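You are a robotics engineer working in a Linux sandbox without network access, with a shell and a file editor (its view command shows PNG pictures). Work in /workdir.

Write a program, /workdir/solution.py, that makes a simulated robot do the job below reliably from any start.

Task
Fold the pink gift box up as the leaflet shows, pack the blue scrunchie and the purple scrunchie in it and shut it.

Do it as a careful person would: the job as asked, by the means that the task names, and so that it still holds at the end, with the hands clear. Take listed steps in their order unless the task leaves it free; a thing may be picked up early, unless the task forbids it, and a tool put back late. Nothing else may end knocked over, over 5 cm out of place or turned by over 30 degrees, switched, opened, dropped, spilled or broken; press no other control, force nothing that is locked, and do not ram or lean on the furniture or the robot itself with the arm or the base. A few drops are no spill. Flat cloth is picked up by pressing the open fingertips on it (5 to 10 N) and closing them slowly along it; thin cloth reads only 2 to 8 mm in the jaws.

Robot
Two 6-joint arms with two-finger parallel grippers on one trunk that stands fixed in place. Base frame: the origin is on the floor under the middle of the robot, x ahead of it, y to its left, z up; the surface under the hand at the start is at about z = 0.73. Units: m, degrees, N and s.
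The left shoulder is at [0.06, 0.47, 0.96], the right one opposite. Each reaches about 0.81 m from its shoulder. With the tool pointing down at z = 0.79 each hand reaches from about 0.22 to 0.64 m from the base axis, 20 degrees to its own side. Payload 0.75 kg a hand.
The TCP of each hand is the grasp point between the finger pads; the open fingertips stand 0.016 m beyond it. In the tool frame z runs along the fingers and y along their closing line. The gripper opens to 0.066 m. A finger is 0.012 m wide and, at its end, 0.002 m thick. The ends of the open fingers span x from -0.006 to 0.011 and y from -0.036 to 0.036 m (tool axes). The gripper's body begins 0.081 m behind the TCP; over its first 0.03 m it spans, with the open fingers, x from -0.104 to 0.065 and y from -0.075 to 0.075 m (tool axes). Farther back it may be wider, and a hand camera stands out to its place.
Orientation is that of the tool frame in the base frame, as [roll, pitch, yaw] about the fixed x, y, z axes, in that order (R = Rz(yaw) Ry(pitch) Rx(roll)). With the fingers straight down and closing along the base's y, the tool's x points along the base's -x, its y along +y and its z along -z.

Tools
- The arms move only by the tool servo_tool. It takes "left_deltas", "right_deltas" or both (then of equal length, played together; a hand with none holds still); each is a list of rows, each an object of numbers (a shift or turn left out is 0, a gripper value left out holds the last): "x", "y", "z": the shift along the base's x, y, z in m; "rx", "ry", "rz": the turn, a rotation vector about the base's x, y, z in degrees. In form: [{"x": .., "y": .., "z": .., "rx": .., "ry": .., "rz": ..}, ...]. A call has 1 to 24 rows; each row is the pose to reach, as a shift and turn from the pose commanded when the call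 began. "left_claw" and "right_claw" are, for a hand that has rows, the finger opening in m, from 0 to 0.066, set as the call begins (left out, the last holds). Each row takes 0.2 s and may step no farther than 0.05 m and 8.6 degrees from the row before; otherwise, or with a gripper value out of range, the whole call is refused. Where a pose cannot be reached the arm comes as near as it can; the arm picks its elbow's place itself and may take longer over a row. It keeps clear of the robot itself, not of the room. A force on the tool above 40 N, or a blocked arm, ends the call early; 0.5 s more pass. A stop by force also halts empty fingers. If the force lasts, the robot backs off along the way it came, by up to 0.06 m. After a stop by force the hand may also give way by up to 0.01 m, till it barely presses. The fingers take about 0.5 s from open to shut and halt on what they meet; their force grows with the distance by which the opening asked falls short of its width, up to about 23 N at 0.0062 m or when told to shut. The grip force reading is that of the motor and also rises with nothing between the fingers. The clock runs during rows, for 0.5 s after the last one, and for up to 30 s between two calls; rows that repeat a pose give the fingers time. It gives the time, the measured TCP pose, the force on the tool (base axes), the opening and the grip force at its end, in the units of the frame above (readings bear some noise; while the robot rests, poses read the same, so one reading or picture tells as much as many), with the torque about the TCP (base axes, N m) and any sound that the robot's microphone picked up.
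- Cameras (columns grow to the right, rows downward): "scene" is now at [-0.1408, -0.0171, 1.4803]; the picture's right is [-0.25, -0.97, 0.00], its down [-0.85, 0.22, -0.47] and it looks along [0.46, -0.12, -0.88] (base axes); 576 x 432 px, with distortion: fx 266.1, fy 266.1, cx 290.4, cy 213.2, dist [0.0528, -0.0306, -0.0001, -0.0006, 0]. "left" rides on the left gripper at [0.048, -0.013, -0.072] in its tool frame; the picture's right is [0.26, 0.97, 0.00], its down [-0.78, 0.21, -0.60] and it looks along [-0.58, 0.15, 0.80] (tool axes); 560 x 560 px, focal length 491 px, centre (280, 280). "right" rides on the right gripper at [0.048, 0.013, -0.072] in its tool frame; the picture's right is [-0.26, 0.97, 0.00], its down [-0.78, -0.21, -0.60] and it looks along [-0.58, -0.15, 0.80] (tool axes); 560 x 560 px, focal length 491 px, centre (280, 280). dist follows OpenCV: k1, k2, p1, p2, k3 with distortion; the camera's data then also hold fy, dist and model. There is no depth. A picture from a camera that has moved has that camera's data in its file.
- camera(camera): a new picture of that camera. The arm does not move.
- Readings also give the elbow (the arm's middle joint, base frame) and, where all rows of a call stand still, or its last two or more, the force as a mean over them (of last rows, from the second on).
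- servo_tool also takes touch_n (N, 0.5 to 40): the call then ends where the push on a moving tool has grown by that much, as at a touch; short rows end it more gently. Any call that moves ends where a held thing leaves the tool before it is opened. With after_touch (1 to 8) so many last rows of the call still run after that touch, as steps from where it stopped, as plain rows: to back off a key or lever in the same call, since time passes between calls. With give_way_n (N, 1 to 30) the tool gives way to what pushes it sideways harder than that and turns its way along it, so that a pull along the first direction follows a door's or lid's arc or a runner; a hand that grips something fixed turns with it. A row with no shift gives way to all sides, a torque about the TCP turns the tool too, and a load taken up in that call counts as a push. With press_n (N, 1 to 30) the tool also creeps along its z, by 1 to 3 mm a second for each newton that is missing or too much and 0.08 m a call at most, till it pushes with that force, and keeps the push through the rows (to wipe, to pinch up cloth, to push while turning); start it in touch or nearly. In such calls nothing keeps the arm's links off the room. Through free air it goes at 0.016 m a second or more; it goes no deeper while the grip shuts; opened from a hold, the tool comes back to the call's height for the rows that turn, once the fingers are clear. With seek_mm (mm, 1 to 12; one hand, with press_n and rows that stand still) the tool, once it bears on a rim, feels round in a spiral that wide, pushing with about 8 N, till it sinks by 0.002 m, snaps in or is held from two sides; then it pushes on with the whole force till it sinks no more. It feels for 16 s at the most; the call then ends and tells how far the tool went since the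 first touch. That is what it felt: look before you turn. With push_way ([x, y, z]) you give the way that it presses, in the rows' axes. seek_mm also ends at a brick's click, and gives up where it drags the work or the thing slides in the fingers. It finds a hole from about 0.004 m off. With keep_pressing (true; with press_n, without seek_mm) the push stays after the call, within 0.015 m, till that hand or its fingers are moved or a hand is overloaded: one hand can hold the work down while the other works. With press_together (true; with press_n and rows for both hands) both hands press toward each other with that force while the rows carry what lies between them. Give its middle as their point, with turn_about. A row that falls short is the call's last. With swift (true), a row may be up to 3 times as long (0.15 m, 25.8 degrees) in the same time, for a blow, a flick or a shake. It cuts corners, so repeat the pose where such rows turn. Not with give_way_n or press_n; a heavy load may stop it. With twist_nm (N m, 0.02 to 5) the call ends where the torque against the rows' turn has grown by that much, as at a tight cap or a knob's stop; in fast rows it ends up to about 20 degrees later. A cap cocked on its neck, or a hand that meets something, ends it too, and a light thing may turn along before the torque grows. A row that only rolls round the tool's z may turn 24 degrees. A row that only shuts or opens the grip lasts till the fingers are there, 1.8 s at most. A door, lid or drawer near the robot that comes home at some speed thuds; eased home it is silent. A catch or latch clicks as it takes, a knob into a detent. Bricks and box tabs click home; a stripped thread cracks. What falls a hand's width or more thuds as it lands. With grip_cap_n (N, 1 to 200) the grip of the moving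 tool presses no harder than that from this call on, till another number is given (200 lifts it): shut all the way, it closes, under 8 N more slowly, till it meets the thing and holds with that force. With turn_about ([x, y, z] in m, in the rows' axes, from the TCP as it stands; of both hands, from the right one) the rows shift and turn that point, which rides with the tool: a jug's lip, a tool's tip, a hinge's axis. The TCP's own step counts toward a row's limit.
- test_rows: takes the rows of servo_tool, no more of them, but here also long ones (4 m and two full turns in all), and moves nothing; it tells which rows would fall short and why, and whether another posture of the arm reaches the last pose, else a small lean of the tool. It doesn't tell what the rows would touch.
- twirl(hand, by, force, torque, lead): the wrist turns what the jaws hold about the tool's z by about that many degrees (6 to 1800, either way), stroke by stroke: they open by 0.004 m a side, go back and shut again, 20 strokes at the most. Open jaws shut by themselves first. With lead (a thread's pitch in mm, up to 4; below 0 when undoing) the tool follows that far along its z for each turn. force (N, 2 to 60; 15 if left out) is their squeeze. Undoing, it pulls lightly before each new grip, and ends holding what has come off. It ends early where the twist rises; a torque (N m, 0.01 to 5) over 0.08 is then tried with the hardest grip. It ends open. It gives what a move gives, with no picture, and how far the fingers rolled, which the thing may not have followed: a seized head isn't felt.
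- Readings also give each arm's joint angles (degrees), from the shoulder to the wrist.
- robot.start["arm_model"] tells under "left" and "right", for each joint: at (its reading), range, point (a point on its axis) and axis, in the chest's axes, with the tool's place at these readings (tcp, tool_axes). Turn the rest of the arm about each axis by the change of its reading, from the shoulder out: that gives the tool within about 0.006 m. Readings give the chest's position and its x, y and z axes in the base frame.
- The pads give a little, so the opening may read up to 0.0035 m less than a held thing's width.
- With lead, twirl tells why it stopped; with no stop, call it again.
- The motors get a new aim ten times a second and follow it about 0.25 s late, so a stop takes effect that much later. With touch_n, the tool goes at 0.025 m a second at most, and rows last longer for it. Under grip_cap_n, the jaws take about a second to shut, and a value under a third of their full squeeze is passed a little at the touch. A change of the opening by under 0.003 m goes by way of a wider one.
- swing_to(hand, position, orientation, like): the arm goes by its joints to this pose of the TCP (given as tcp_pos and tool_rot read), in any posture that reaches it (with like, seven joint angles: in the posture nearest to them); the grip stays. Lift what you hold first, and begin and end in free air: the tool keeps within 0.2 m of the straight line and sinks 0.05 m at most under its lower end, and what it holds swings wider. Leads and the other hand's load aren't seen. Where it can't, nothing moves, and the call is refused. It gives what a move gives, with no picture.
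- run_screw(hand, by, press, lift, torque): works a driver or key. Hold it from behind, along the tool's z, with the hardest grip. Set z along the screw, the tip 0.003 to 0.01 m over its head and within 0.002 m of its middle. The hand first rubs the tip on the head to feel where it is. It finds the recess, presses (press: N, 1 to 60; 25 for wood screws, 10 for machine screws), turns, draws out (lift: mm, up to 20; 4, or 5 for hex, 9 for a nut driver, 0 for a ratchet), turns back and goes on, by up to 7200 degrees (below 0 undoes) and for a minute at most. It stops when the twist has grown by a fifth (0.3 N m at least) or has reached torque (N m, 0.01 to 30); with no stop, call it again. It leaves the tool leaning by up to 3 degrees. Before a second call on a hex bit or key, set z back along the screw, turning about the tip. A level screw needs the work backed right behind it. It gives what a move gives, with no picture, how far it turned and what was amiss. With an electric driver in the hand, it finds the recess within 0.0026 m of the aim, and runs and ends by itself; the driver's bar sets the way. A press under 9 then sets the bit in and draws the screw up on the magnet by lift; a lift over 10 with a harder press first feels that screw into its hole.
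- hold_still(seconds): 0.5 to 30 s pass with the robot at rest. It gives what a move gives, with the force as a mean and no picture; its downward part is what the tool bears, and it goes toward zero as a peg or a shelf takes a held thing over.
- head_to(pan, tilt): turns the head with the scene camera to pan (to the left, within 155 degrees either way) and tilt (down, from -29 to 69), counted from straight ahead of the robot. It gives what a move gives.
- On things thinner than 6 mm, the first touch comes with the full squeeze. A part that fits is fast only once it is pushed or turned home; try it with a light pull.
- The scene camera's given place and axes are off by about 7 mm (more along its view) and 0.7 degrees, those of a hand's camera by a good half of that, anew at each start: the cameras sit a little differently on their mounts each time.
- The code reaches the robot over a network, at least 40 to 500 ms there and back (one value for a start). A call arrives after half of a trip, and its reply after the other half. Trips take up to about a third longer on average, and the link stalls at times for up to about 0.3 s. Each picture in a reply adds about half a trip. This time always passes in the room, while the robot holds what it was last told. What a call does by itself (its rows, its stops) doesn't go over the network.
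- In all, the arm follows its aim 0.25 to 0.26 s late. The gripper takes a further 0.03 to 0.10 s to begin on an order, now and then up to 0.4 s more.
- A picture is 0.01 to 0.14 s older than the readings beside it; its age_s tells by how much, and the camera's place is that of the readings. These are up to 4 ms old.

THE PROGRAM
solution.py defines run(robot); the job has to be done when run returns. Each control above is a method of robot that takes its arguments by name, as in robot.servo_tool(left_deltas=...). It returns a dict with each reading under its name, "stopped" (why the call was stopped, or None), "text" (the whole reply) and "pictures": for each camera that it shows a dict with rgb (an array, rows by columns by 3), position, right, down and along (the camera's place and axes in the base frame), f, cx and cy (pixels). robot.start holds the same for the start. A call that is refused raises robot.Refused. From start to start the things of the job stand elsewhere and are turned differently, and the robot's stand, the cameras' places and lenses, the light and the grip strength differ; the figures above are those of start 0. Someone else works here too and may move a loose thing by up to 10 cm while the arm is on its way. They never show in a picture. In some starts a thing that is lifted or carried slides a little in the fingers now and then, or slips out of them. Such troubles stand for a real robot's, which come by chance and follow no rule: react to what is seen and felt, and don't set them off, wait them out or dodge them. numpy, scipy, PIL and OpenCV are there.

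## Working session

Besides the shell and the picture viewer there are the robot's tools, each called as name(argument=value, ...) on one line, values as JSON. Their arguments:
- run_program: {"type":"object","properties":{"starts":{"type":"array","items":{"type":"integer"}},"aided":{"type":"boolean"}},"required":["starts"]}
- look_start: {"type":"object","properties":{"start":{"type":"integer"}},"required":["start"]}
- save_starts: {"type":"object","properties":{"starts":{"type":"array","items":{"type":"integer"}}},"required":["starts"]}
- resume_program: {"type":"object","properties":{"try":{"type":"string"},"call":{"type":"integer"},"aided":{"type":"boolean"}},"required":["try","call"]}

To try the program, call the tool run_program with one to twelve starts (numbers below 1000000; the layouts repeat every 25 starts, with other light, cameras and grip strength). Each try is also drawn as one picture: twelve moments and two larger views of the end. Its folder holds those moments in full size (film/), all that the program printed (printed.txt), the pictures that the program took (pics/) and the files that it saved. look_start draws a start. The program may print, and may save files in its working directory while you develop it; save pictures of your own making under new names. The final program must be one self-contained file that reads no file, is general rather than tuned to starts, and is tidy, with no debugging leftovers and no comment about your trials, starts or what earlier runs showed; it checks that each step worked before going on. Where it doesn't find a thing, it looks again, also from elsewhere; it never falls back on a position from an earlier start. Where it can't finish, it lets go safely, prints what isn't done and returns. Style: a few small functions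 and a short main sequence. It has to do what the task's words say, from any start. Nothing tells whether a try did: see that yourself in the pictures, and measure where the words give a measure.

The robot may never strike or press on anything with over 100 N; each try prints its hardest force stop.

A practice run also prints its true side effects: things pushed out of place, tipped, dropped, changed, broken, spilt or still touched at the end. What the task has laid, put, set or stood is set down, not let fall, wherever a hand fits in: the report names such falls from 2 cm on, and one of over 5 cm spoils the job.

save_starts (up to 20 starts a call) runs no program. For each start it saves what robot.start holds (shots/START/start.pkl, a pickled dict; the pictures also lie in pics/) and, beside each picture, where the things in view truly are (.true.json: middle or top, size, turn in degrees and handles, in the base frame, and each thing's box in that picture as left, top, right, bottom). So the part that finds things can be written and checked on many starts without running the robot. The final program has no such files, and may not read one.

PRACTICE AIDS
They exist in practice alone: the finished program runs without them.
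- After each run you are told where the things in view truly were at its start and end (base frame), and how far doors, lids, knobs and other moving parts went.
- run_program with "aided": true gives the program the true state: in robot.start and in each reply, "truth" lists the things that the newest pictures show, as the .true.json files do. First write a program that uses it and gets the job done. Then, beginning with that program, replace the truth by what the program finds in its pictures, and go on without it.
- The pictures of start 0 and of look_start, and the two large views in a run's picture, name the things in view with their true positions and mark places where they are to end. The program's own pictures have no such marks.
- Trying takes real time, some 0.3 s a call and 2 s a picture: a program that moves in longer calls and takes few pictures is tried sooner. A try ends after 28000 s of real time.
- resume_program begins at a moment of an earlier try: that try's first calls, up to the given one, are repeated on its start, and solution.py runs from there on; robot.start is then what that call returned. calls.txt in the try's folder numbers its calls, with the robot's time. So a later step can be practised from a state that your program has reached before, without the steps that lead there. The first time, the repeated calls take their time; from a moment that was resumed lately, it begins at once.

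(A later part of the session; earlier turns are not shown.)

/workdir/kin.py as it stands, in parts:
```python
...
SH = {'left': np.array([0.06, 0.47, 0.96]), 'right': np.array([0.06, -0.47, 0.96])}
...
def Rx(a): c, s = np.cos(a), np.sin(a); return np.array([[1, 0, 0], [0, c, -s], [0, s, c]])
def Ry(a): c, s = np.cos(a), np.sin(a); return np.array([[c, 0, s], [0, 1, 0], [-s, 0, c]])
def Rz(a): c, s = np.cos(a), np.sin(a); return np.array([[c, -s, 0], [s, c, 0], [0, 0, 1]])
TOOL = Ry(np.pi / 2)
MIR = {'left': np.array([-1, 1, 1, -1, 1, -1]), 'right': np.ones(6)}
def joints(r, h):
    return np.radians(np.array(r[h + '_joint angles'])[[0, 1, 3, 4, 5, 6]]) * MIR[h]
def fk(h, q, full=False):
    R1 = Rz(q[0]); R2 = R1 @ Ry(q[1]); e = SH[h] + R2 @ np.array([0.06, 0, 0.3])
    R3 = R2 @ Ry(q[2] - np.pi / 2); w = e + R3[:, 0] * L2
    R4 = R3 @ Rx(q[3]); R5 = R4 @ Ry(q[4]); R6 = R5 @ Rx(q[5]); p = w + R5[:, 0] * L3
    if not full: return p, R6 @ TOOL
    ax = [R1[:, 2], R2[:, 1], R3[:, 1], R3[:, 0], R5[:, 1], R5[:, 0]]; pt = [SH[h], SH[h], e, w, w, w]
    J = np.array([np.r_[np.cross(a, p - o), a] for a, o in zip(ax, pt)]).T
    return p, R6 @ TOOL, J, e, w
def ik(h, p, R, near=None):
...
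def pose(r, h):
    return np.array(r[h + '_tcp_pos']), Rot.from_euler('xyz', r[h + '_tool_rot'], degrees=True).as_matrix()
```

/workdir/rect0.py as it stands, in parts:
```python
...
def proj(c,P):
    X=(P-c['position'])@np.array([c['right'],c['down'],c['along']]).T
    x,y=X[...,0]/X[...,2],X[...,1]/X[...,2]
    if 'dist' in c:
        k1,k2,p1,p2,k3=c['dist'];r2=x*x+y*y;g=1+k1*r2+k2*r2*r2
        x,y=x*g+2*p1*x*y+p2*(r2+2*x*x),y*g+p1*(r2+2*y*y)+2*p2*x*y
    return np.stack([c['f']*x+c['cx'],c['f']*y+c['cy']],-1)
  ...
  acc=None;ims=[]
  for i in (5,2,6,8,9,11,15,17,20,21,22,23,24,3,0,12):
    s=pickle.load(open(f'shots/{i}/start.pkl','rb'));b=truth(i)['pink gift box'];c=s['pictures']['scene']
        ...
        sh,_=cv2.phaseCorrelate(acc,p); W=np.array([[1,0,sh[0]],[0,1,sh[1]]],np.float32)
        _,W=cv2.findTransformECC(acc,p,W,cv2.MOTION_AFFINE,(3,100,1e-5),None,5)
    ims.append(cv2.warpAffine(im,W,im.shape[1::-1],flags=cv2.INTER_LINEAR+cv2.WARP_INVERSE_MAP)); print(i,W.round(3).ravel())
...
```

View /workdir/tmp/a.png

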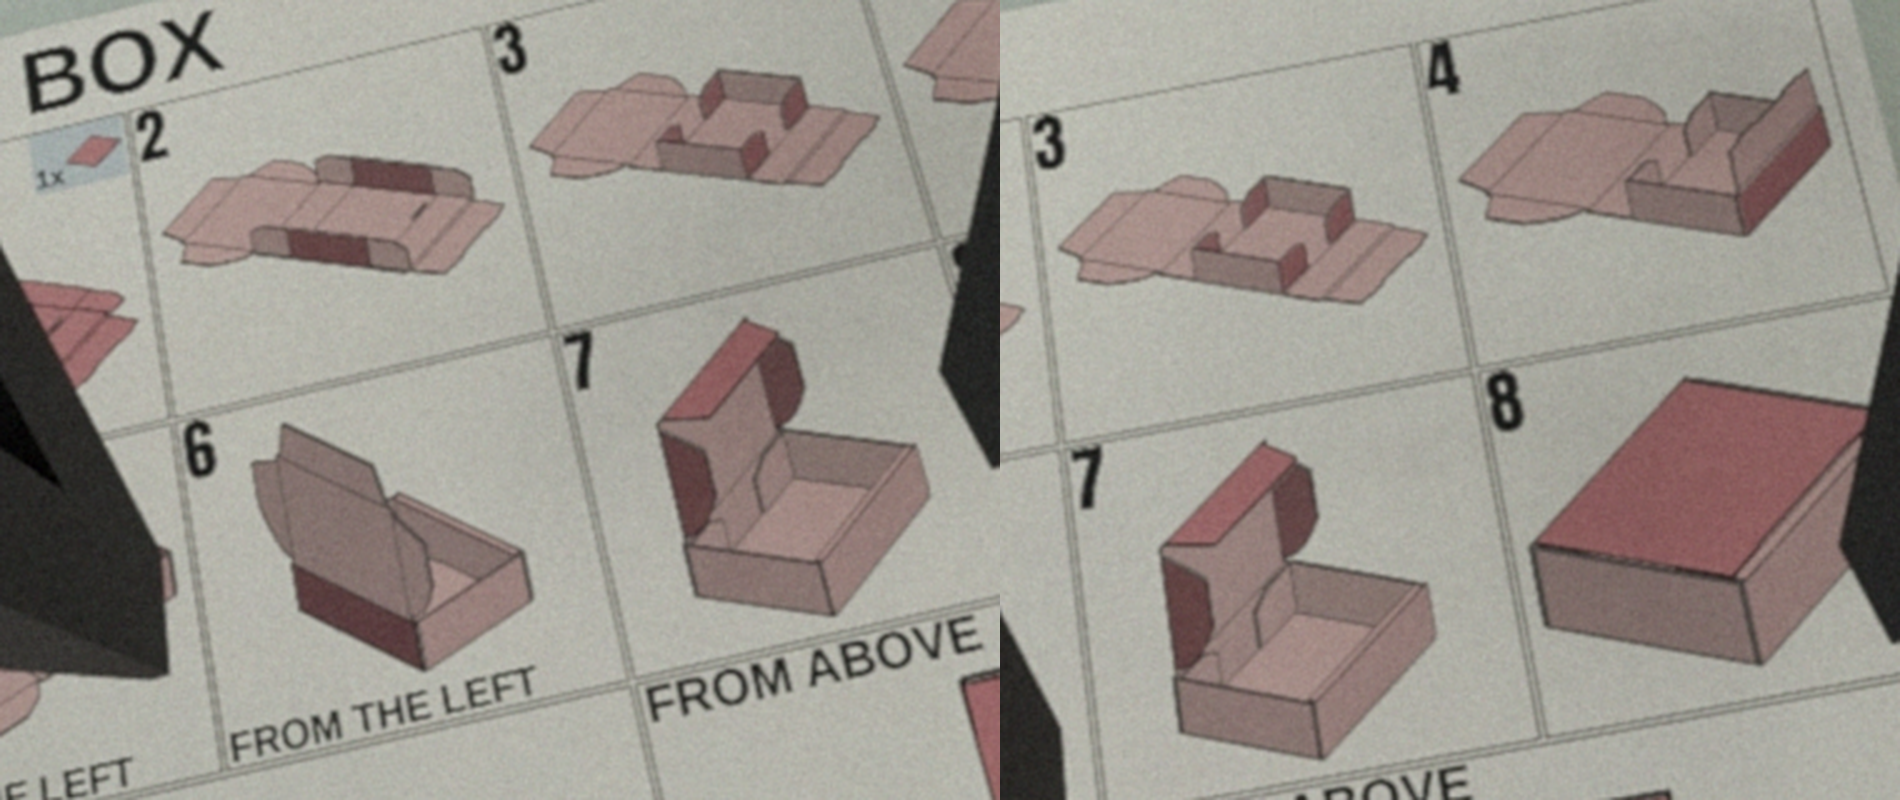

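View /workdir/tmp/b.png

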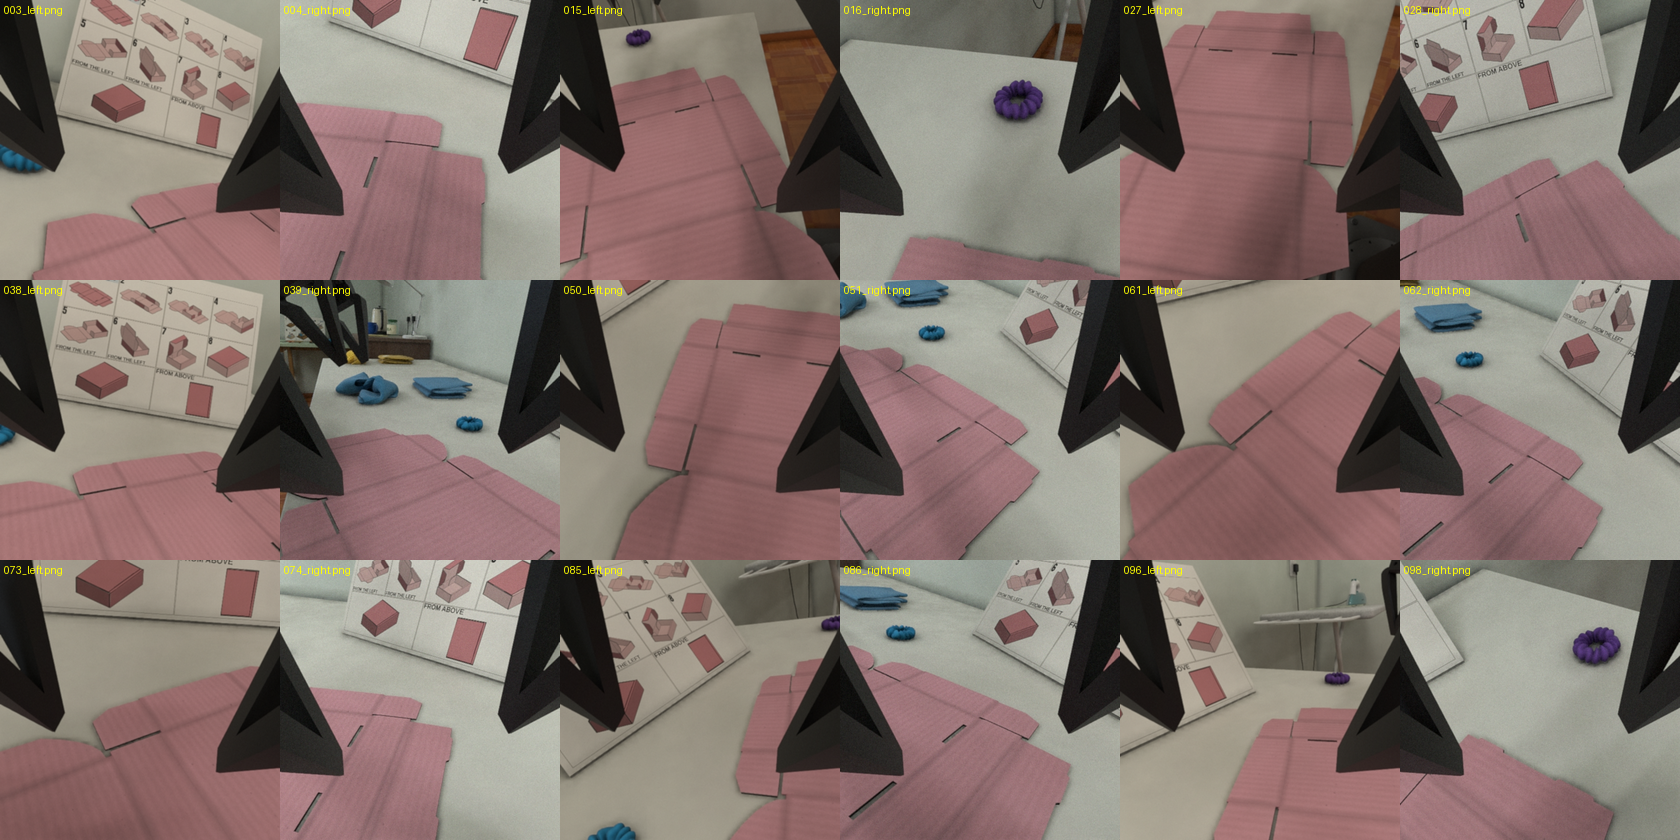

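```bash
cd /workdir; sed -i 's/for i in (5,2,6,8,9,11,15,17,20,21,22,23,24,3,0,12)/for i in (5,2,9,11,15,20,21,22,23,24)/; s/        _,W=cv2.findTransformECC(acc,p,W,cv2.MOTION_AFFINE,(3,100,1e-5),None,5)/        try: _,W=cv2.findTransformECC(acc,p,np.eye(2,3,dtype=np.float32),cv2.MOTION_AFFINE,(3,300,1e-6),None,15)\n        except Exception: continue/' rect0.py
cat >> rect0.py <<'EOF'
  im=np.ascontiguousarray(np.median(ims,0)[...,::-1]).astype(np.uint8)
  for k in range(0,1000,40): cv2.line(im,(k,0),(k,640),(0,0,0),1) if 0 else None; cv2.putText(im,str(int((k-400)/2)),(k-10,12),0,.35,(255,0,0)); im[::4,k]=(255,0,0)
  for k in range(0,640,40): cv2.putText(im,str(int((k-320)/2)),(0,k+4),0,.35,(255,0,0)); im[k,::4]=(255,0,0)
  cv2.imwrite('tmp/a.png',im)
EOF
python3 rect0.py
```

```text
5 [1. 0. 0. 0. 1. 0.]
2 [ 0.991  0.015 -9.735 -0.021  0.991 11.48 ]
9 [ 9.8000e-01  1.4000e-02  1.9846e+01 -1.0000e-02  9.6600e-01 -1.7057e+01]
11 [ 9.7700e-01  1.3000e-02  3.3854e+01 -7.0000e-03  9.7100e-01  1.0964e+01]
15 [  0.966   0.024  20.     -0.023   0.952 -20.367]
20 [ 0.97   0.022 -8.763 -0.023  0.959 -4.332]
21 [ 0.985  0.02  -3.67  -0.014  0.98  -6.412]
22 [ 0.993  0.026  1.48  -0.022  0.984 -9.039]
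23 [ 9.7200e-01  1.4000e-02  1.0757e+01 -7.0000e-03  9.6100e-01 -2.0299e+01]
24 [ 9.6500e-01  9.0000e-03  4.4936e+01 -1.4000e-02  9.5000e-01  1.9823e+01][ WARN:0@23.985] global loadsave.cpp:1063 imwrite_ Unsupported depth image for selected encoder is fallbacked to CV_8U.
```

View /workdir/tmp/a.png

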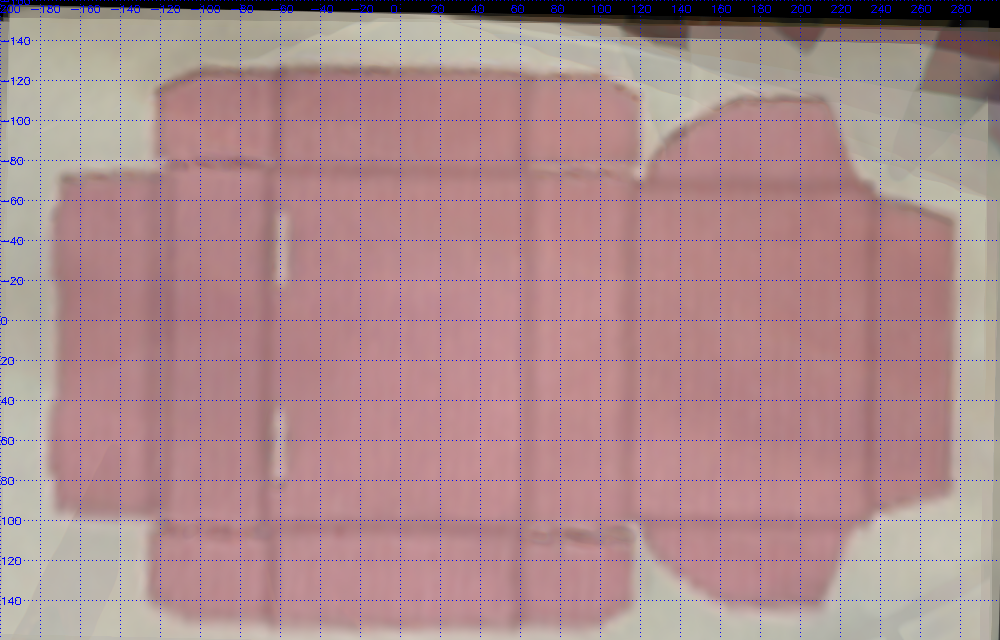

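```bash
cd /workdir; cat > flat.py <<'EOF'
import pickle,json,numpy as np,cv2
from kin import *
from rect0 import proj
from scipy.optimize import least_squares
from scipy.ndimage import map_coordinates as mc
np.set_printoptions(precision=2,suppress=True,linewidth=200)
HALF=[(0,271),(67,271),(75,231),(82,231),(82,224),(123,207),(123,172),(120,160),(113,145),(103,130),(93,122),(82,118),(82,113),(90,116),(123,116),(135,100),(136,61),(136,-61),(135,-102),(126,-119),(88.5,-119),(83,-120),(83,-167),(68,-167),(68,-170),(32,-170),(32,-167),(0,-167)]
def samples(half,step=4):
    P=[];N=[];I=[]
    for sg in (1,-1):
        for k,(a,b) in enumerate(zip(half[:-1],half[1:])):
            a,b=np.array(a,float),np.array(b,float);L=np.linalg.norm(b-a)
            if L<9: continue
            n=np.array([-(b-a)[1],(b-a)[0]])/L
            for t in np.linspace(2.5/L,1-2.5/L,max(2,int(L/step))):
                P.append((a+(b-a)*t)*[sg,1]);N.append(n*[sg,1]);I.append((k,t))
    return np.array(P)/1e3,np.array(N),np.array(I)
def maps(rgb):
    f=cv2.GaussianBlur(rgb.astype(np.float32),(0,0),0.8); r,g,b=f[...,0],f[...,1],f[...,2]
    return (r-g)/(r+g+b+10)*3, f.mean(-1), (b-g)/(r+g+b+10)*3
def moved(c,x):
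    R=Rot.from_rotvec(x[3:]).as_matrix(); d=dict(c); d['position']=c['position']+x[:3]
    for k in('right','down','along'): d[k]=R@c[k]
    return d
def fit(c,box,half=HALF):
    P,N,I=samples(half); pk,br,bl=maps(c['rgb']); x=np.zeros(6); Rb=Rz(box[2]); o=np.array([box[0],box[1],0.73])
    P3=np.c_[P,np.full(len(P),0.003)]@Rb.T+o; N3=np.c_[N,N[:,0]*0]@Rb.T
    away=((c['position']-P3)*N3).sum(1)>0; P3[away,2]-=0.003
    for rng in (70,50,30,18,10,6,4,4):
        cc=moved(c,x); uv=proj(cc,P3); t=proj(cc,P3+np.cross([0,0,1],N3)*1e-3)-uv; n=np.c_[-t[:,1],t[:,0]]; n/=np.linalg.norm(n,axis=1)[:,None]; n*=np.sign(((proj(cc,P3+N3*1e-3)-uv)*n).sum(1))[:,None]
        s=np.arange(-rng-4,rng+5); g=uv[:,None]+n[:,None]*s[:,None]
        S=lambda m: mc(m,[g[...,1],g[...,0]],order=1,cval=np.nan)
        p,b=S(pk),S(br)
        sc=np.where((b[:,8:]>60)&(b[:,:-8]>60)&(p[:,:-8]>.2)&(p[:,8:]<.13),p[:,3:-5]-p[:,5:-3],0); sc=np.nan_to_num(sc)*(1-.5*np.abs(s[4:-4])/rng)
        k=sc.argmax(1); ok=(sc.max(1)>.02)&((P3-cc['position'])@cc['along']>.03)
        ii=np.arange(len(k))[:,None]; kk=np.clip(k[:,None]+np.arange(-2,3),0,sc.shape[1]-1); w=np.maximum(sc[ii,kk],0)**2; off=(w*s[4:-4][kk]).sum(1)/(w.sum(1)+1e-9)
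        tg=uv+n*off[:,None]
        if ok.sum()<20: return None
        f=lambda x: np.r_[((proj(moved(c,x),P3[ok])-tg[ok])*n[ok]).sum(1)/max(rng/8,.7),x[:3]/.012,x[3:]/.07]
        r=least_squares(f,x,loss='cauchy',x_scale=.01); x=r.x
    e=r.fun[:-6]*.7; cov=np.linalg.inv(r.jac.T@r.jac)
    return x,e,ok,I,np.sqrt(np.diag(cov))
if __name__=='__main__':
    log=pickle.load(open('runs/004_start0/log.pkl','rb')); box=(0.405,-0.042,np.radians(16.1))
    gy,gx=np.mgrid[-0.15:0.15:0.00033,-0.18:0.28:0.00033]; G=np.stack([gy,gx,gx*0+0.003],-1)@Rz(box[2]).T+[box[0],box[1],.73]; ims=[];out=[]
    for h in('left','right'):
      for r,cmd,pics in log:
        if not pics: continue
        c=pics[h]; res=fit(c,box)
        if res is None: continue
        x,e,ok,I,sd=res; p,R=pose(r,h); dR=Rot.from_rotvec(x[3:]).as_matrix(); dp=c['position']+x[:3]+dR@(p-c['position'])-p
        print(h,ok.sum(),np.median(np.abs(e)).round(2),'tcp',dp*1e3,'rot(tool)',np.degrees(R.T@x[3:]),'sd',sd[:3]*1e3,np.degrees(sd[3:]),np.degrees(joints(r,h)).round(0))
        if ok.sum()>60 and np.median(np.abs(e))<1.5:
            uv=proj(moved(c,x),G).astype(np.float32); im=cv2.remap(c['rgb'].astype(np.float32),uv[...,0],uv[...,1],cv2.INTER_LINEAR,borderValue=(np.nan,)*3)
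            fm=cv2.dilate(cv2.morphologyEx((c['rgb'].mean(-1)<55).astype(np.uint8),cv2.MORPH_OPEN,np.ones((15,15))),np.ones((15,15)))
            bad=(cv2.remap(fm,uv[...,0],uv[...,1],0)>0)|(np.linalg.norm(G-c['position'],axis=-1)>.3)|((G-c['position'])@c['along']<.03); im[bad]=np.nan; ims.append(im.astype(np.float16))
    s=np.zeros(ims[0].shape);n=s*0
    for im in ims: s+=np.nan_to_num(im); n+=~np.isnan(im)
    im=np.ascontiguousarray((s/(n+1e-9))[...,::-1]*1.3).clip(0,255).astype(np.uint8)
    for sg in(1,-1): 
        for a,b in HALF: cv2.circle(im,(int((b+180)/.33),int((a*sg+150)/.33)),2,(255,0,0),-1)
    cv2.imwrite('tmp/a.png',im)
EOF
python3 flat.py
```

```text
left 88 0.19 tcp [ 8.81  4.58 -2.87] rot(tool) [ 0.61 -0.2  -4.21] sd [2.79 1.99 2.17] [0.52 0.59 0.42] [-41.  10. 130. -58.   6.  50.]
left 131 0.22 tcp [0.29 6.76 2.29] rot(tool) [ 2.66 -0.99 -3.13] sd [0.83 0.26 0.63] [0.08 0.14 0.05] [-57.  19.  99.   7.  53.  44.]
left 178 0.32 tcp [-2.25  5.67  5.57] rot(tool) [ 3.1   0.31 -2.94] sd [0.64 0.35 0.58] [0.06 0.12 0.05] [-58.  19. 100.   6.  61.  23.]
left 91 0.29 tcp [1.8  4.53 0.28] rot(tool) [-2.19  2.14 -4.49] sd [2.33 2.86 4.17] [0.34 0.67 0.43] [-63.  15. 110.  32.  31. -61.]
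left 148 0.27 tcp [-2.36  1.89  6.97] rot(tool) [ 3.27  0.08 -2.48] sd [0.65 0.87 1.82] [0.25 0.13 0.09] [-46.  37.  70.   5.  76.  31.]
left 122 0.37 tcp [-4.11 -0.86  1.46] rot(tool) [ 1.35  1.14 -2.55] sd [1.25 0.7  0.85] [0.14 0.33 0.08] [-50.  41.  65.   2.  80.  -6.]
left 87 0.28 tcp [-1.55  1.5   8.44] rot(tool) [ 0.97  3.09 -4.11] sd [2.66 1.72 4.37] [0.32 1.05 0.31] [-51.  32.  85.   5.  53. -25.]
left 110 0.31 tcp [ 2.6  10.41  0.72] rot(tool) [ 1.84  1.59 -4.53] sd [1.18 0.44 2.71] [0.21 0.46 0.1 ] [-44.  17. 108.  25.  28.  13.]
left 97 0.28 tcp [ 1.37 11.86  2.83] rot(tool) [ 0.67 -0.36 -4.55] sd [2.57 0.64 4.42] [0.48 0.27 0.34] [-41.  23. 106. -22.  20.  60.]
left 67 0.35 tcp [1.96 9.91 0.82] rot(tool) [ 0.71  2.48 -3.68] sd [1.44 2.47 1.31] [0.47 0.44 0.39] [-53.  22. 108.  12.  38. -68.]
left 58 0.28 tcp [-11.02  -5.56  -7.93] rot(tool) [-2.41 -3.19 -2.49] sd [3.89 4.21 4.49] [0.93 1.25 0.53] [-49.  33.  79.  -2.  57. -48.]
left 76 0.18 tcp [-4.25 -4.22  9.59] rot(tool) [-0.15  2.39 -3.68] sd [2.93 3.33 5.64] [0.53 1.03 0.48] [-50.  30.  82.  -6.  64. -39.]
left 94 0.33 tcp [-1.08  0.64  0.77] rot(tool) [ 1.18  1.58 -3.24] sd [1.61 2.82 3.41] [0.4  0.48 0.4 ] [-54.  30.  84.  -2.  63. -20.]
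left 163 0.17 tcp [-0.96  6.14  3.98] rot(tool) [ 2.12 -1.35 -3.2 ] sd [0.76 0.28 0.24] [0.05 0.12 0.06] [-50.  18.  99.  -0.  53.  55.]
left 144 0.25 tcp [-2.22  3.94  5.86] rot(tool) [ 2.94  1.7  -2.9 ] sd [0.69 0.31 0.62] [0.05 0.14 0.06] [-59.  29.  86.   4.  68.  -2.]
left 71 0.34 tcp [ 0.52  9.66 -2.44] rot(tool) [ 0.71  1.47 -3.51] sd [1.51 2.87 1.55] [0.55 0.48 0.42] [-52.  21. 103.  17.  42. -52.]
left 118 0.18 tcp [0.7  3.97 5.13] rot(tool) [ 1.45  3.58 -1.66] sd [1.78 0.88 0.69] [0.14 0.3  0.15] [-55.  30.  76.  -2.  80. -52.]
left 68 0.44 tcp [ 1.12  3.35 -0.59] rot(tool) [ 0.82 -0.26 -4.03] sd [1.5  1.34 1.65] [0.37 0.57 0.23] [-37.  21. 109. -14.  32.  -9.]
left 71 0.12 tcp [-3.69  0.25  2.06] rot(tool) [-0.57  1.96 -1.92] sd [3.79 1.81 1.62] [0.46 0.78 0.33] [-47.  24.  93.  -4.  66. -74.]
left 123 0.2 tcp [ 8.43  4.67 -2.95] rot(tool) [ 1.1  -0.43 -4.35] sd [1.07 0.5  1.27] [0.13 0.17 0.13] [-41.   2. 132. -42.  14.  47.]
left 86 0.26 tcp [0.48 2.98 9.34] rot(tool) [ 1.05  2.76 -4.55] sd [2.67 1.64 4.05] [0.33 0.97 0.26] [-48.  26.  94.  -2.  42. -19.]
left 109 0.3 tcp [2.95 3.49 0.65] rot(tool) [ 1.51  1.19 -4.25] sd [1.48 0.52 1.67] [0.15 0.51 0.13] [-46.  16. 112.  -4.  36.  -5.]
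left 159 0.3 tcp [-1.5   2.39  2.35] rot(tool) [ 2.14  1.9  -3.09] sd [0.59 0.48 0.25] [0.08 0.11 0.05] [-54.  19.  99.   3.  62. -14.]
left 107 0.26 tcp [0.7  6.89 5.  ] rot(tool) [ 2.02 -0.5  -3.16] sd [1.18 0.75 2.59] [0.39 0.33 0.09] [-60.  16. 105.   5.  44.  54.]
right 94 0.2 tcp [-6.26 10.44  8.98] rot(tool) [ 0.71 -2.41  1.05] sd [1.92 1.35 2.61] [0.27 0.57 0.17] [39. 27. 88.  1. 64. -3.]
right 45 0.11 tcp [ 0.26 17.53  2.69] rot(tool) [-0.33 -4.92  0.03] sd [11.85  9.64  5.58] [2.49 2.4  0.8 ] [ 36.  22. 101.  -6.  47.  84.]
right 90 0.24 tcp [-6.42 10.77 14.45] rot(tool) [-1.17 -1.88  1.18] sd [1.84 2.07 2.64] [0.3  0.51 0.27] [ 44.  14. 111.   1.  34.  34.]
right 136 0.14 tcp [-4.11  1.31  7.06] rot(tool) [ 2.52 -0.94  0.96] sd [0.87 0.5  0.49] [0.05 0.1  0.11] [ 45.  12. 119.  35.  23. -72.]
right 161 0.29 tcp [-1.9   7.12  4.99] rot(tool) [ 2.06 -1.76  0.99] sd [0.93 0.2  1.03] [0.09 0.22 0.05] [ 31.  15. 106.   6.  49. -49.]
right 127 0.36 tcp [-4.86  7.23  1.09] rot(tool) [ 2.59 -3.03  0.71] sd [1.52 0.86 2.46] [0.27 0.38 0.18] [ 35.  16. 104.   3.  46. -36.]
right 96 0.13 tcp [-7.19  7.51 10.23] rot(tool) [ 0.88 -2.7   0.89] sd [1.85 0.51 2.73] [0.15 0.49 0.09] [ 36.  10. 117.   0.  39.  -9.]
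right 130 0.26 tcp [-4.77  9.95  2.99] rot(tool) [ 1.16 -3.27  0.8 ] sd [1.   0.49 1.35] [0.14 0.25 0.13] [ 42.  18. 115. -11.  27. -13.]
right 48 0.1 tcp [-2.3   7.13  9.44] rot(tool) [-2.51 -1.23  1.12] sd [6.97 9.83 8.63] [2.7  2.28 0.59] [ 39.  15. 113.  -3.  40.  66.]
right 58 0.14 tcp [-22.2   11.62   4.49] rot(tool) [-1.82 -1.05  0.32] sd [1.85 2.19 2.64] [0.3  0.44 0.46] [ 48.  16. 123. -80.  20.  86.]
right 138 0.24 tcp [-3.86  8.19  7.11] rot(tool) [ 2.35 -1.03  1.05] sd [1.26 0.66 2.37] [0.28 0.2  0.19] [ 34.  16. 107.   8.  35. -64.]
right 100 0.22 tcp [-3.09 10.56 12.32] rot(tool) [-0.56 -1.9   1.41] sd [0.62 0.49 1.39] [0.08 0.25 0.06] [ 46.  12. 116.  16.  35.  20.]
right 104 0.15 tcp [-13.91  12.13  12.62] rot(tool) [-1.79 -1.4   0.93] sd [0.64 0.91 3.48] [0.16 0.43 0.16] [ 52.  -0. 134. -31.  26.  52.]
right 152 0.16 tcp [-11.5    7.37   8.66] rot(tool) [ 0.79 -2.65  1.05] sd [0.78 0.63 0.68] [0.05 0.11 0.1 ] [ 56.   2. 127. -15.  19. -16.]
right 116 0.22 tcp [-6.28 -5.48 -3.83] rot(tool) [ 2.19 -0.15  0.66] sd [0.96 1.85 1.32] [0.18 0.19 0.28] [ 49.  14. 132. 143.  12. -92.]
right 106 0.35 tcp [-0.49  7.33  1.2 ] rot(tool) [ 1.76 -3.18  0.21] sd [2.78 1.01 2.35] [0.27 0.65 0.25] [ 41.  22. 104.   9.  30. -39.]
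right 74 0.18 tcp [-8.33 11.15  6.45] rot(tool) [-0.63 -3.    0.76] sd [1.47 2.43 1.97] [0.34 0.42 0.38] [46. 30. 90. -1. 56. 26.]
right 80 0.19 tcp [-7.4  10.27  8.8 ] rot(tool) [-2.38 -1.66  0.51] sd [1.16 1.67 3.1 ] [0.21 0.59 0.27] [ 45.  11. 121. -16.  27.  69.]
right 60 0.19 tcp [-13.44  11.81  11.49] rot(tool) [-0.35 -3.26  0.54] sd [2.15 2.18 3.89] [0.42 0.58 0.39] [ 38.   9. 120. -22.  26.  36.]
right 101 0.22 tcp [-4.   10.88  9.81] rot(tool) [-0.56 -1.97  1.14] sd [0.63 0.53 0.91] [0.13 0.2  0.06] [ 42.  16. 111.   0.  48.  23.]
right 91 0.29 tcp [-5.73 12.79 10.35] rot(tool) [ 0.78 -1.76  1.26] sd [1.98 2.32 2.29] [0.43 0.57 0.28] [40. 34. 77. -0. 68. -9.]
right 72 0.24 tcp [-3.12  7.32  3.68] rot(tool) [-2.07 -2.9   0.06] sd [1.02 2.43 2.76] [0.29 0.55 0.4 ] [ 46.  20. 109.  -0.  34.  43.]
right 36 0.08 tcp [-2.14  6.29  9.76] rot(tool) [-2.62 -0.42  1.17] sd [ 8.15 10.54 10.82] [2.54 2.48 0.49] [ 39.   7. 117.  -5.  48.  76.]
right 84 0.3 tcp [-4.7   1.72 12.44] rot(tool) [ 0.51 -2.66  0.79] sd [1.68 2.91 3.3 ] [0.49 0.51 0.44] [ 35.  15. 116.  44.  22.  -9.]
```

View /workdir/tmp/a.png

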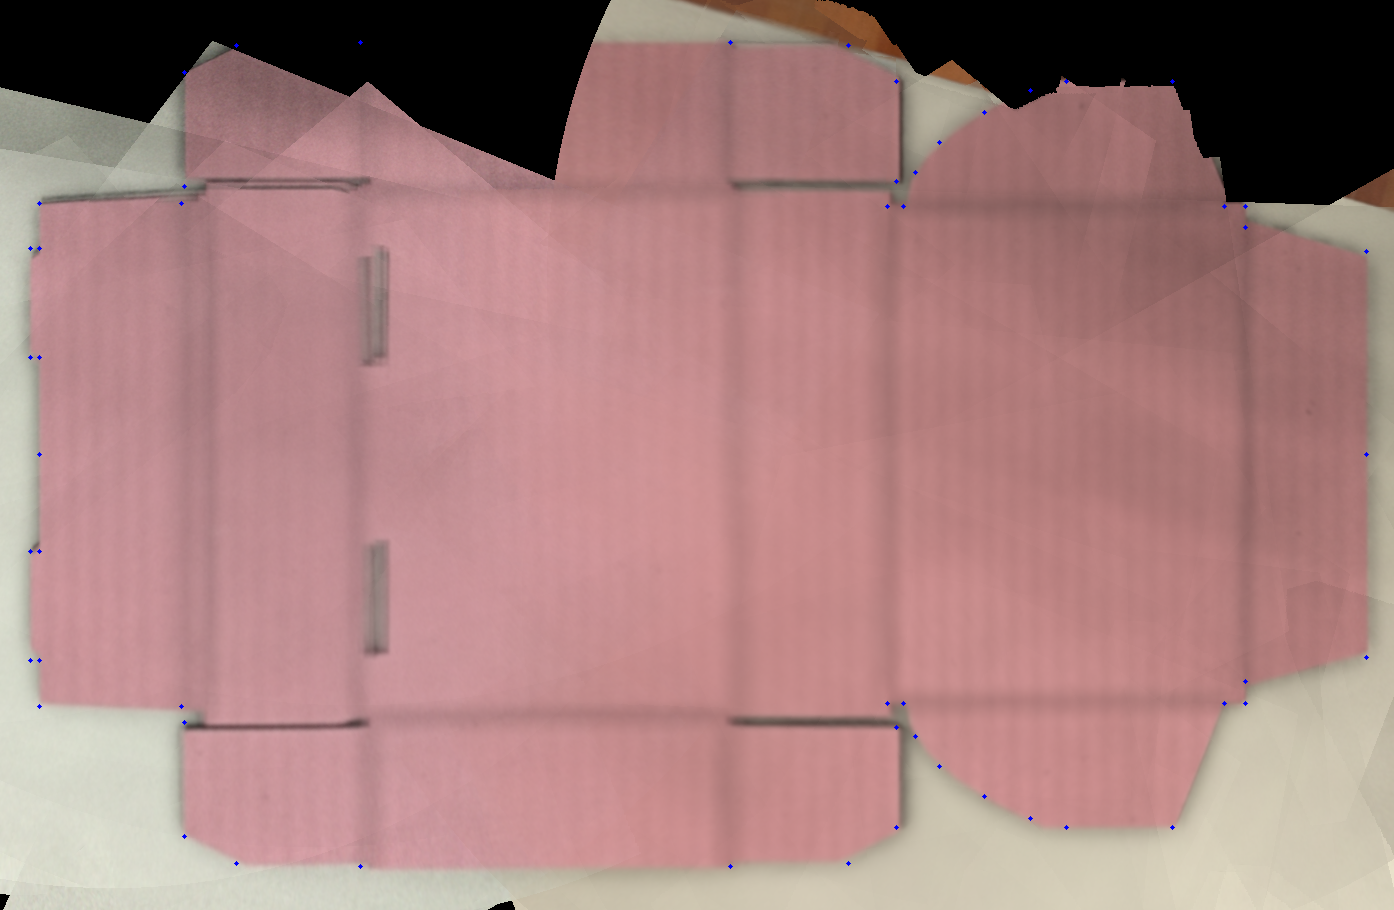

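```bash
cd /workdir; cat > ba.py <<'EOF'
from flat import *
import flat
# outline chains (half), each with card on the right-hand side when walking
CH=[[(0,271.2),(67,271.2),(75,231.5)],[(75,231.2),(83,231.2),(83,224)],[(83,224),(123,207),(123,162),(113,145),(103,130),(93,122),(83,119)],
    [(90,117),(123,117),(135,99),(135,61)],[(136,61),(136,-61)],[(135,-61),(135,-102),(126,-119),(90,-119)],[(85,-119),(83,-167),(68,-167)],[(65,-170),(32,-170)],[(29,-167),(0,-167)]]
SLOT=[29,66,-58.5,-52]
def samp(CH,cnt=None):
    P=[];N=[];C=[];k=0
    for ch in CH:
        for a,b in zip(ch[:-1],ch[1:]):
            a,b=np.array(a,float),np.array(b,float);L=np.linalg.norm(b-a)
            n=np.array([-(b-a)[1],(b-a)[0]])/L
            t=np.linspace(2/L,1-2/L,max(2,int(L/4))) if cnt is None else cnt[k]; k+=1; C.append(t)
            for sg in(1,-1): P.append((a+(b-a)*t[:,None])*[sg,1]);N.append(np.tile(n*[sg,1],(len(t),1)))
    return np.vstack(P)/1e3,np.vstack(N),C
def grav(h,q):
    p,R,J,e,w=fk(h,q,True); tau=np.zeros(6)
    ax=J[3:].T; pts=[SH[h],SH[h],e,w,w,w]
    for m,c,n in((0.8,(SH[h]+e)/2+(e-SH[h])*.15,2),(0.75,(e+w)/2,3),(0.9,w+(p-w)*.4,5)):
        for j in range(n): tau[j]+=np.cross(c-pts[j],[0,0,-9.81*m])@ax[j]
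    return tau
def observe(c,x,box,P,N):
    pk,br,bl=maps(c['rgb']); Rb=Rz(box[2]); o=np.array([box[0],box[1],0.73])
    P3=np.c_[P,np.full(len(P),0.003)]@Rb.T+o; N3=np.c_[N,N[:,0]*0]@Rb.T
    away=((c['position']-P3)*N3).sum(1)>0; P3[away,2]-=0.003; rng=9
    cc=moved(c,x); uv=proj(cc,P3); t=proj(cc,P3+np.cross([0,0,1],N3)*1e-3)-uv; n=np.c_[-t[:,1],t[:,0]]; n/=np.linalg.norm(n,axis=1)[:,None]; n*=np.sign(((proj(cc,P3+N3*1e-3)-uv)*n).sum(1))[:,None]
    s=np.arange(-rng-4,rng+5); g=uv[:,None]+n[:,None]*s[:,None]
    S=lambda m: mc(m,[g[...,1],g[...,0]],order=1,cval=np.nan)
    p,b=S(pk),S(br)
    sc=np.where((b[:,8:]>60)&(b[:,:-8]>60)&(p[:,:-8]>.2)&(p[:,8:]<.13),p[:,3:-5]-p[:,5:-3],0); sc=np.nan_to_num(sc)
    k=sc.argmax(1); ok=(sc.max(1)>.03)&((P3-cc['position'])@cc['along']>.03)
    ii=np.arange(len(k))[:,None]; kk=np.clip(k[:,None]+np.arange(-2,3),0,sc.shape[1]-1); w=np.maximum(sc[ii,kk],0)**2; off=(w*s[4:-4][kk]).sum(1)/(w.sum(1)+1e-9)
    return ok,(uv+n*off[:,None])[ok],n[ok],P3[ok,2]
if __name__=='__main__':
    log=pickle.load(open('runs/004_start0/log.pkl','rb')); box=(0.405,-0.042,np.radians(16.1)); P,N,cnt=samp(CH); obs=[]
    for h in('left','right'):
      for i,(r,cmd,pics) in enumerate(log):
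        if not pics: continue
        c=pics[h]; res=fit(c,box)
        if res is None or res[2].sum()<50: continue
        obs.append((h,joints(r,h),pose(r,h),{k:v for k,v in c.items() if k!='rgb'},observe(c,res[0],box,P,N),r[h+'_contact_force'],i))
    pickle.dump(obs,open('tmp/obs0.pkl','wb'))
EOF
python3 ba.py; cat > ba2.py <<'EOF'
from ba import *
obs=pickle.load(open('tmp/obs0.pkl','rb')); box=(0.405,-0.042,np.radians(16.1)); P0,N,cnt=samp(CH)
V0=np.array([v for ch in CH for v in ch],float); G=[grav(o[0],o[1]) for o in obs]
def chains(V):
    o=[];k=0
    for ch in CH: o.append(V[k:k+len(ch)]);k+=len(ch)
    return o
def cam(o,g,a):
    h,q,(p,R),c=o[:4]; p0,R0=fk(h,q); p1,R1=fk(h,q+a[:6]+a[6:12]*g+a[18:24]*np.tanh(g/.02)); dR=R1@R0.T@R@Rot.from_rotvec(a[15:18]).as_matrix()@R.T
    d=dict(c); d['position']=p+p1-p0+R1@R0.T@(c['position']-p+R@a[12:15])
    for k in('right','down','along'): d[k]=dR@c[k]
    return d
SIG=np.r_[[.04]*6,[.01,.01,.01,.1,.1,.1],[.004]*3,[.008]*3,[1e-5]*6]
def f(x,V=None,det=False):
    P=samp(chains(V0+x[48:].reshape(-1,2)),cnt)[0]@Rz(box[2])[:2,:2].T+box[:2]; out=[]
    for o,g in zip(obs,G):
        ok,tg,n,z=o[4]; a=x[:24] if o[0]=='left' else x[24:48]
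        out.append(((proj(cam(o,g,a),np.c_[P[ok],z])-tg)*n).sum(1))
    if det: return out
    return np.r_[np.concatenate(out)/3,x[:24]/SIG,x[24:48]/SIG,x[48:]/1.5]
if __name__=='__main__':
    r=least_squares(f,np.zeros(48+V0.size),loss='soft_l1',x_scale=np.r_[SIG,SIG,np.ones(V0.size)]); x=r.x
    for a in(x[:24],x[24:48]): print('off',np.degrees(a[:6]),'flex deg/Nm',np.degrees(a[6:12]),'cam',a[12:15]*1e3,np.degrees(a[15:18]))
    print(np.array([np.sqrt(np.mean(e**2)) for e in f(x,det=True)]))
    print([c.round(1).tolist() for c in chains(V0+x[48:].reshape(-1,2))]); print(np.percentile(G,[5,50,95],axis=0))
    np.save('tmp/x0.npy',x)
EOF
time python3 ba2.py
```

```text
off [ 1.39  0.35 -0.49 -3.15  1.22 -0.01] flex deg/Nm [-0.   -0.04  0.1  -0.15 -0.14 -0.  ] cam [-0.26 -1.81 -1.37] [-0.39 -0.06 -0.04]
off [ 0.65 -1.75  1.22 -0.02 -2.69  1.62] flex deg/Nm [-0.    0.08  0.02 -0.16 -0.24  0.  ] cam [-1.05  3.17  1.22] [ 0.09 -0.09  0.04]
[0.98 0.62 0.81 0.93 0.85 0.7  0.47 0.71 0.88 0.48 0.94 0.83 0.55 0.9  0.9  0.47 0.92 1.28 0.66 0.93 0.63 0.73 0.71 0.91 0.48 0.62 0.94 0.74 0.68 0.56 0.97 0.94 0.59 1.16 1.4  0.96 1.12 0.63 0.74
 1.54 1.69 1.27 0.7  0.83 1.4 ]
[[[-0.0, 270.4], [65.7, 270.4], [76.1, 231.6]], [[75.0, 231.6], [81.7, 230.4], [82.1, 224.0]], [[82.9, 223.5], [122.6, 207.7], [122.4, 163.0], [113.2, 144.9], [102.6, 130.3], [92.6, 121.8], [83.1, 118.8]], [[90.3, 115.9], [123.5, 115.8], [133.0, 97.5], [133.5, 61.0]], [[135.2, 61.0], [135.2, -60.9]], [[133.2, -61.0], [133.2, -101.1], [123.5, -120.3], [90.0, -120.3]], [[83.3, -119.2], [80.4, -166.5], [68.0, -166.7]], [[65.0, -169.6], [32.0, -169.5]], [[29.0, -166.7], [0.0, -166.7]]]
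[[ 0.    4.89  2.87 -0.12 -0.07  0.  ]
 [ 0.    6.53  3.31 -0.    0.17  0.  ]
 [ 0.    8.16  3.54  0.09  0.28  0.  ]]
real	0m42.165s
user	0m45.012s
sys	0m1.094s
```

```bash
cd /workdir; cat > mot.py <<'EOF'
TIP = 0.016
def rotvec(R): return Rot.from_matrix(R).as_rotvec()
def rotm(v): return Rot.from_rotvec(v).as_matrix()
def aim(az, tilt, roll=0.0):
    return Rz(np.radians(az)) @ Ry(np.radians(90 - tilt)) @ Rx(np.radians(roll)) @ TOOL

class Arm:
    def __init__(s, name, r):
        s.name = name; s.off = np.zeros(6)
        s.sag = np.radians([0, -0.45, -0.3, 0, -0.3, 0]); s.band = np.radians([0.33, 0.95, 0.45, 0.55, 0.35, 0.75])
        s.read(r); s.cmd = s.q.copy(); s.goal = s.q.copy(); s.side = np.zeros(6); s.claw = 0.066
    def read(s, r):
        q = joints(r, s.name); p, R = pose(r, s.name); p0, R0, J, _, _ = fk(s.name, q, True)
        W = np.array([1e4, 1e4, 1e4, 1500, 1500, 1500]); A = J * W[:, None]
        s.q = q + np.linalg.solve(A.T @ A + np.eye(6) * 1500 ** 2, A.T @ (W * np.r_[p - p0, rotvec(R @ R0.T)]))
        s.force = np.array(r[s.name + '_contact_force']); s.width = r[s.name + '_width']
    def tip(s, q=None):
        p, R = fk(s.name, (s.q if q is None else q) + s.off)
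        return p + R[:, 2] * TIP, R
    def solve(s, p, R, near):
        q = ik(s.name, p - R[:, 2] * TIP, R, near + s.off)
        if q is None: raise RuntimeError('out of reach %s %s' % (s.name, p))
        return q - s.off
    def drive(s, q):
        s.side = np.clip(s.side + (q - s.goal) / np.radians(0.1), -1, 1); s.goal = q
        return q + s.sag + s.band * s.side

class Rig:
    def __init__(s, robot):
        s.robot = robot; s.r = robot.start; s.log = []
        s.arms = {h: Arm(h, s.r) for h in SH}
    def take(s, r):
        s.r = r
        for a in s.arms.values(): a.read(r)
        s.log.append({h: (a.cmd.copy(), a.goal.copy(), a.q.copy(), a.force, a.side.copy()) for h, a in s.arms.items()})
        if r['stopped'] or 'out of reach' in r['text']: print('STOP', r['stopped'], [l for l in r['text'].split('\n') if 'reach' in l])
        return r
    def swing(s, h, q):
        a = s.arms[h]; a.side = np.sign(q - a.q); a.goal = q; a.cmd = a.drive(q); p, R = fk(h, a.cmd)
        like = np.insert(np.degrees(a.cmd * MIR[h]), 2, 0)
        return s.take(s.robot.swing_to(hand=h, position=p.tolist(), orientation=Rot.from_matrix(R).as_euler('xyz', degrees=True).tolist(), like=like.tolist()))
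    def play(s, paths, **kw):
        n = max(len(p) for p in paths.values())
        for k in range(0, n, 24):
            args = {}
            for h, path in paths.items():
                a = s.arms[h]; p0, R0 = fk(h, a.cmd); rows = []
                for i in range(k, min(n, k + 24)):
                    a.cmd = a.drive(path[min(i, len(path) - 1)]); p, R = fk(h, a.cmd)
                    rows.append(dict(zip(('x', 'y', 'z', 'rx', 'ry', 'rz'), np.r_[p - p0, np.degrees(rotvec(R @ R0.T))].tolist())))
                args[h + '_deltas'] = rows; args[h + '_claw'] = a.claw
            s.take(s.robot.servo_tool(**args, **kw))
    def line(s, h, poses, step=0.025, turn=5.0):
        a = s.arms[h]; p0, R0 = a.tip(a.goal); q = a.goal; out = []
        for p, R in poses:
            p = np.array(p, float); R = R0 if R is None else R; v = rotvec(R @ R0.T)
            n = int(max(1, np.ceil(np.linalg.norm(p - p0) / step), np.ceil(np.degrees(np.linalg.norm(v)) / turn)))
            for t in np.arange(1, n + 1) / n:
                q = a.solve(p0 + (p - p0) * t, rotm(v * t) @ R0, q); out.append(q)
            p0, R0 = p, R
        return out
    def jline(s, h, q):
        a = s.arms[h]
        for n in range(1, 100):
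            path = [a.goal + (q - a.goal) * t / n for t in range(n + 1)]; P = [fk(h, x) for x in path]
            if all(np.linalg.norm(u[0] - v[0]) < 0.028 and np.linalg.norm(rotvec(u[1] @ v[1].T)) < np.radians(5.5) for u, v in zip(P, P[1:])) and np.abs(q - a.goal).max() / n < np.radians(8): return path[1:]
    def move(s, h, *poses, step=0.025, claw=None, **kw):
        if claw is not None: s.arms[h].claw = claw
        s.play({h: s.line(h, poses, step)}, **kw)
EOF
cat kin.py mot.py > solution.py; cat >> solution.py <<'EOF'
import pickle
def run(robot):
    G = Rig(robot); rng = np.random.default_rng(1)
    def rand(h):
        sg = 1 if h == 'left' else -1
        while True:
            p = np.array([rng.uniform(0.28, 0.48), sg * rng.uniform(0.09, 0.2), rng.uniform(0.77, 0.85)])
            R = aim(-sg * 56 + rng.uniform(-25, 25), rng.uniform(0, 35), rng.uniform(-60, 60))
            q = ik(h, p - R[:, 2] * TIP, R)
            if q is not None and q[2] > 0.6 and q[4] > 0.35: return q
    for h in SH: G.swing(h, rand(h)); print(G.r['text'])
    for it in range(25):
        G.play({h: G.jline(h, rand(h)) for h in SH})
        for k in range(3):
            G.play({h: G.line(h, [(a.tip(a.goal)[0] + rng.normal(size=3) * 0.004, None)]) for h, a in G.arms.items()})
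        if it % 5 == 0: G.take(robot.hold_still(seconds=3))
    pickle.dump(G.log, open('log.pkl', 'wb'))
EOF
```

```text
(no output)
```

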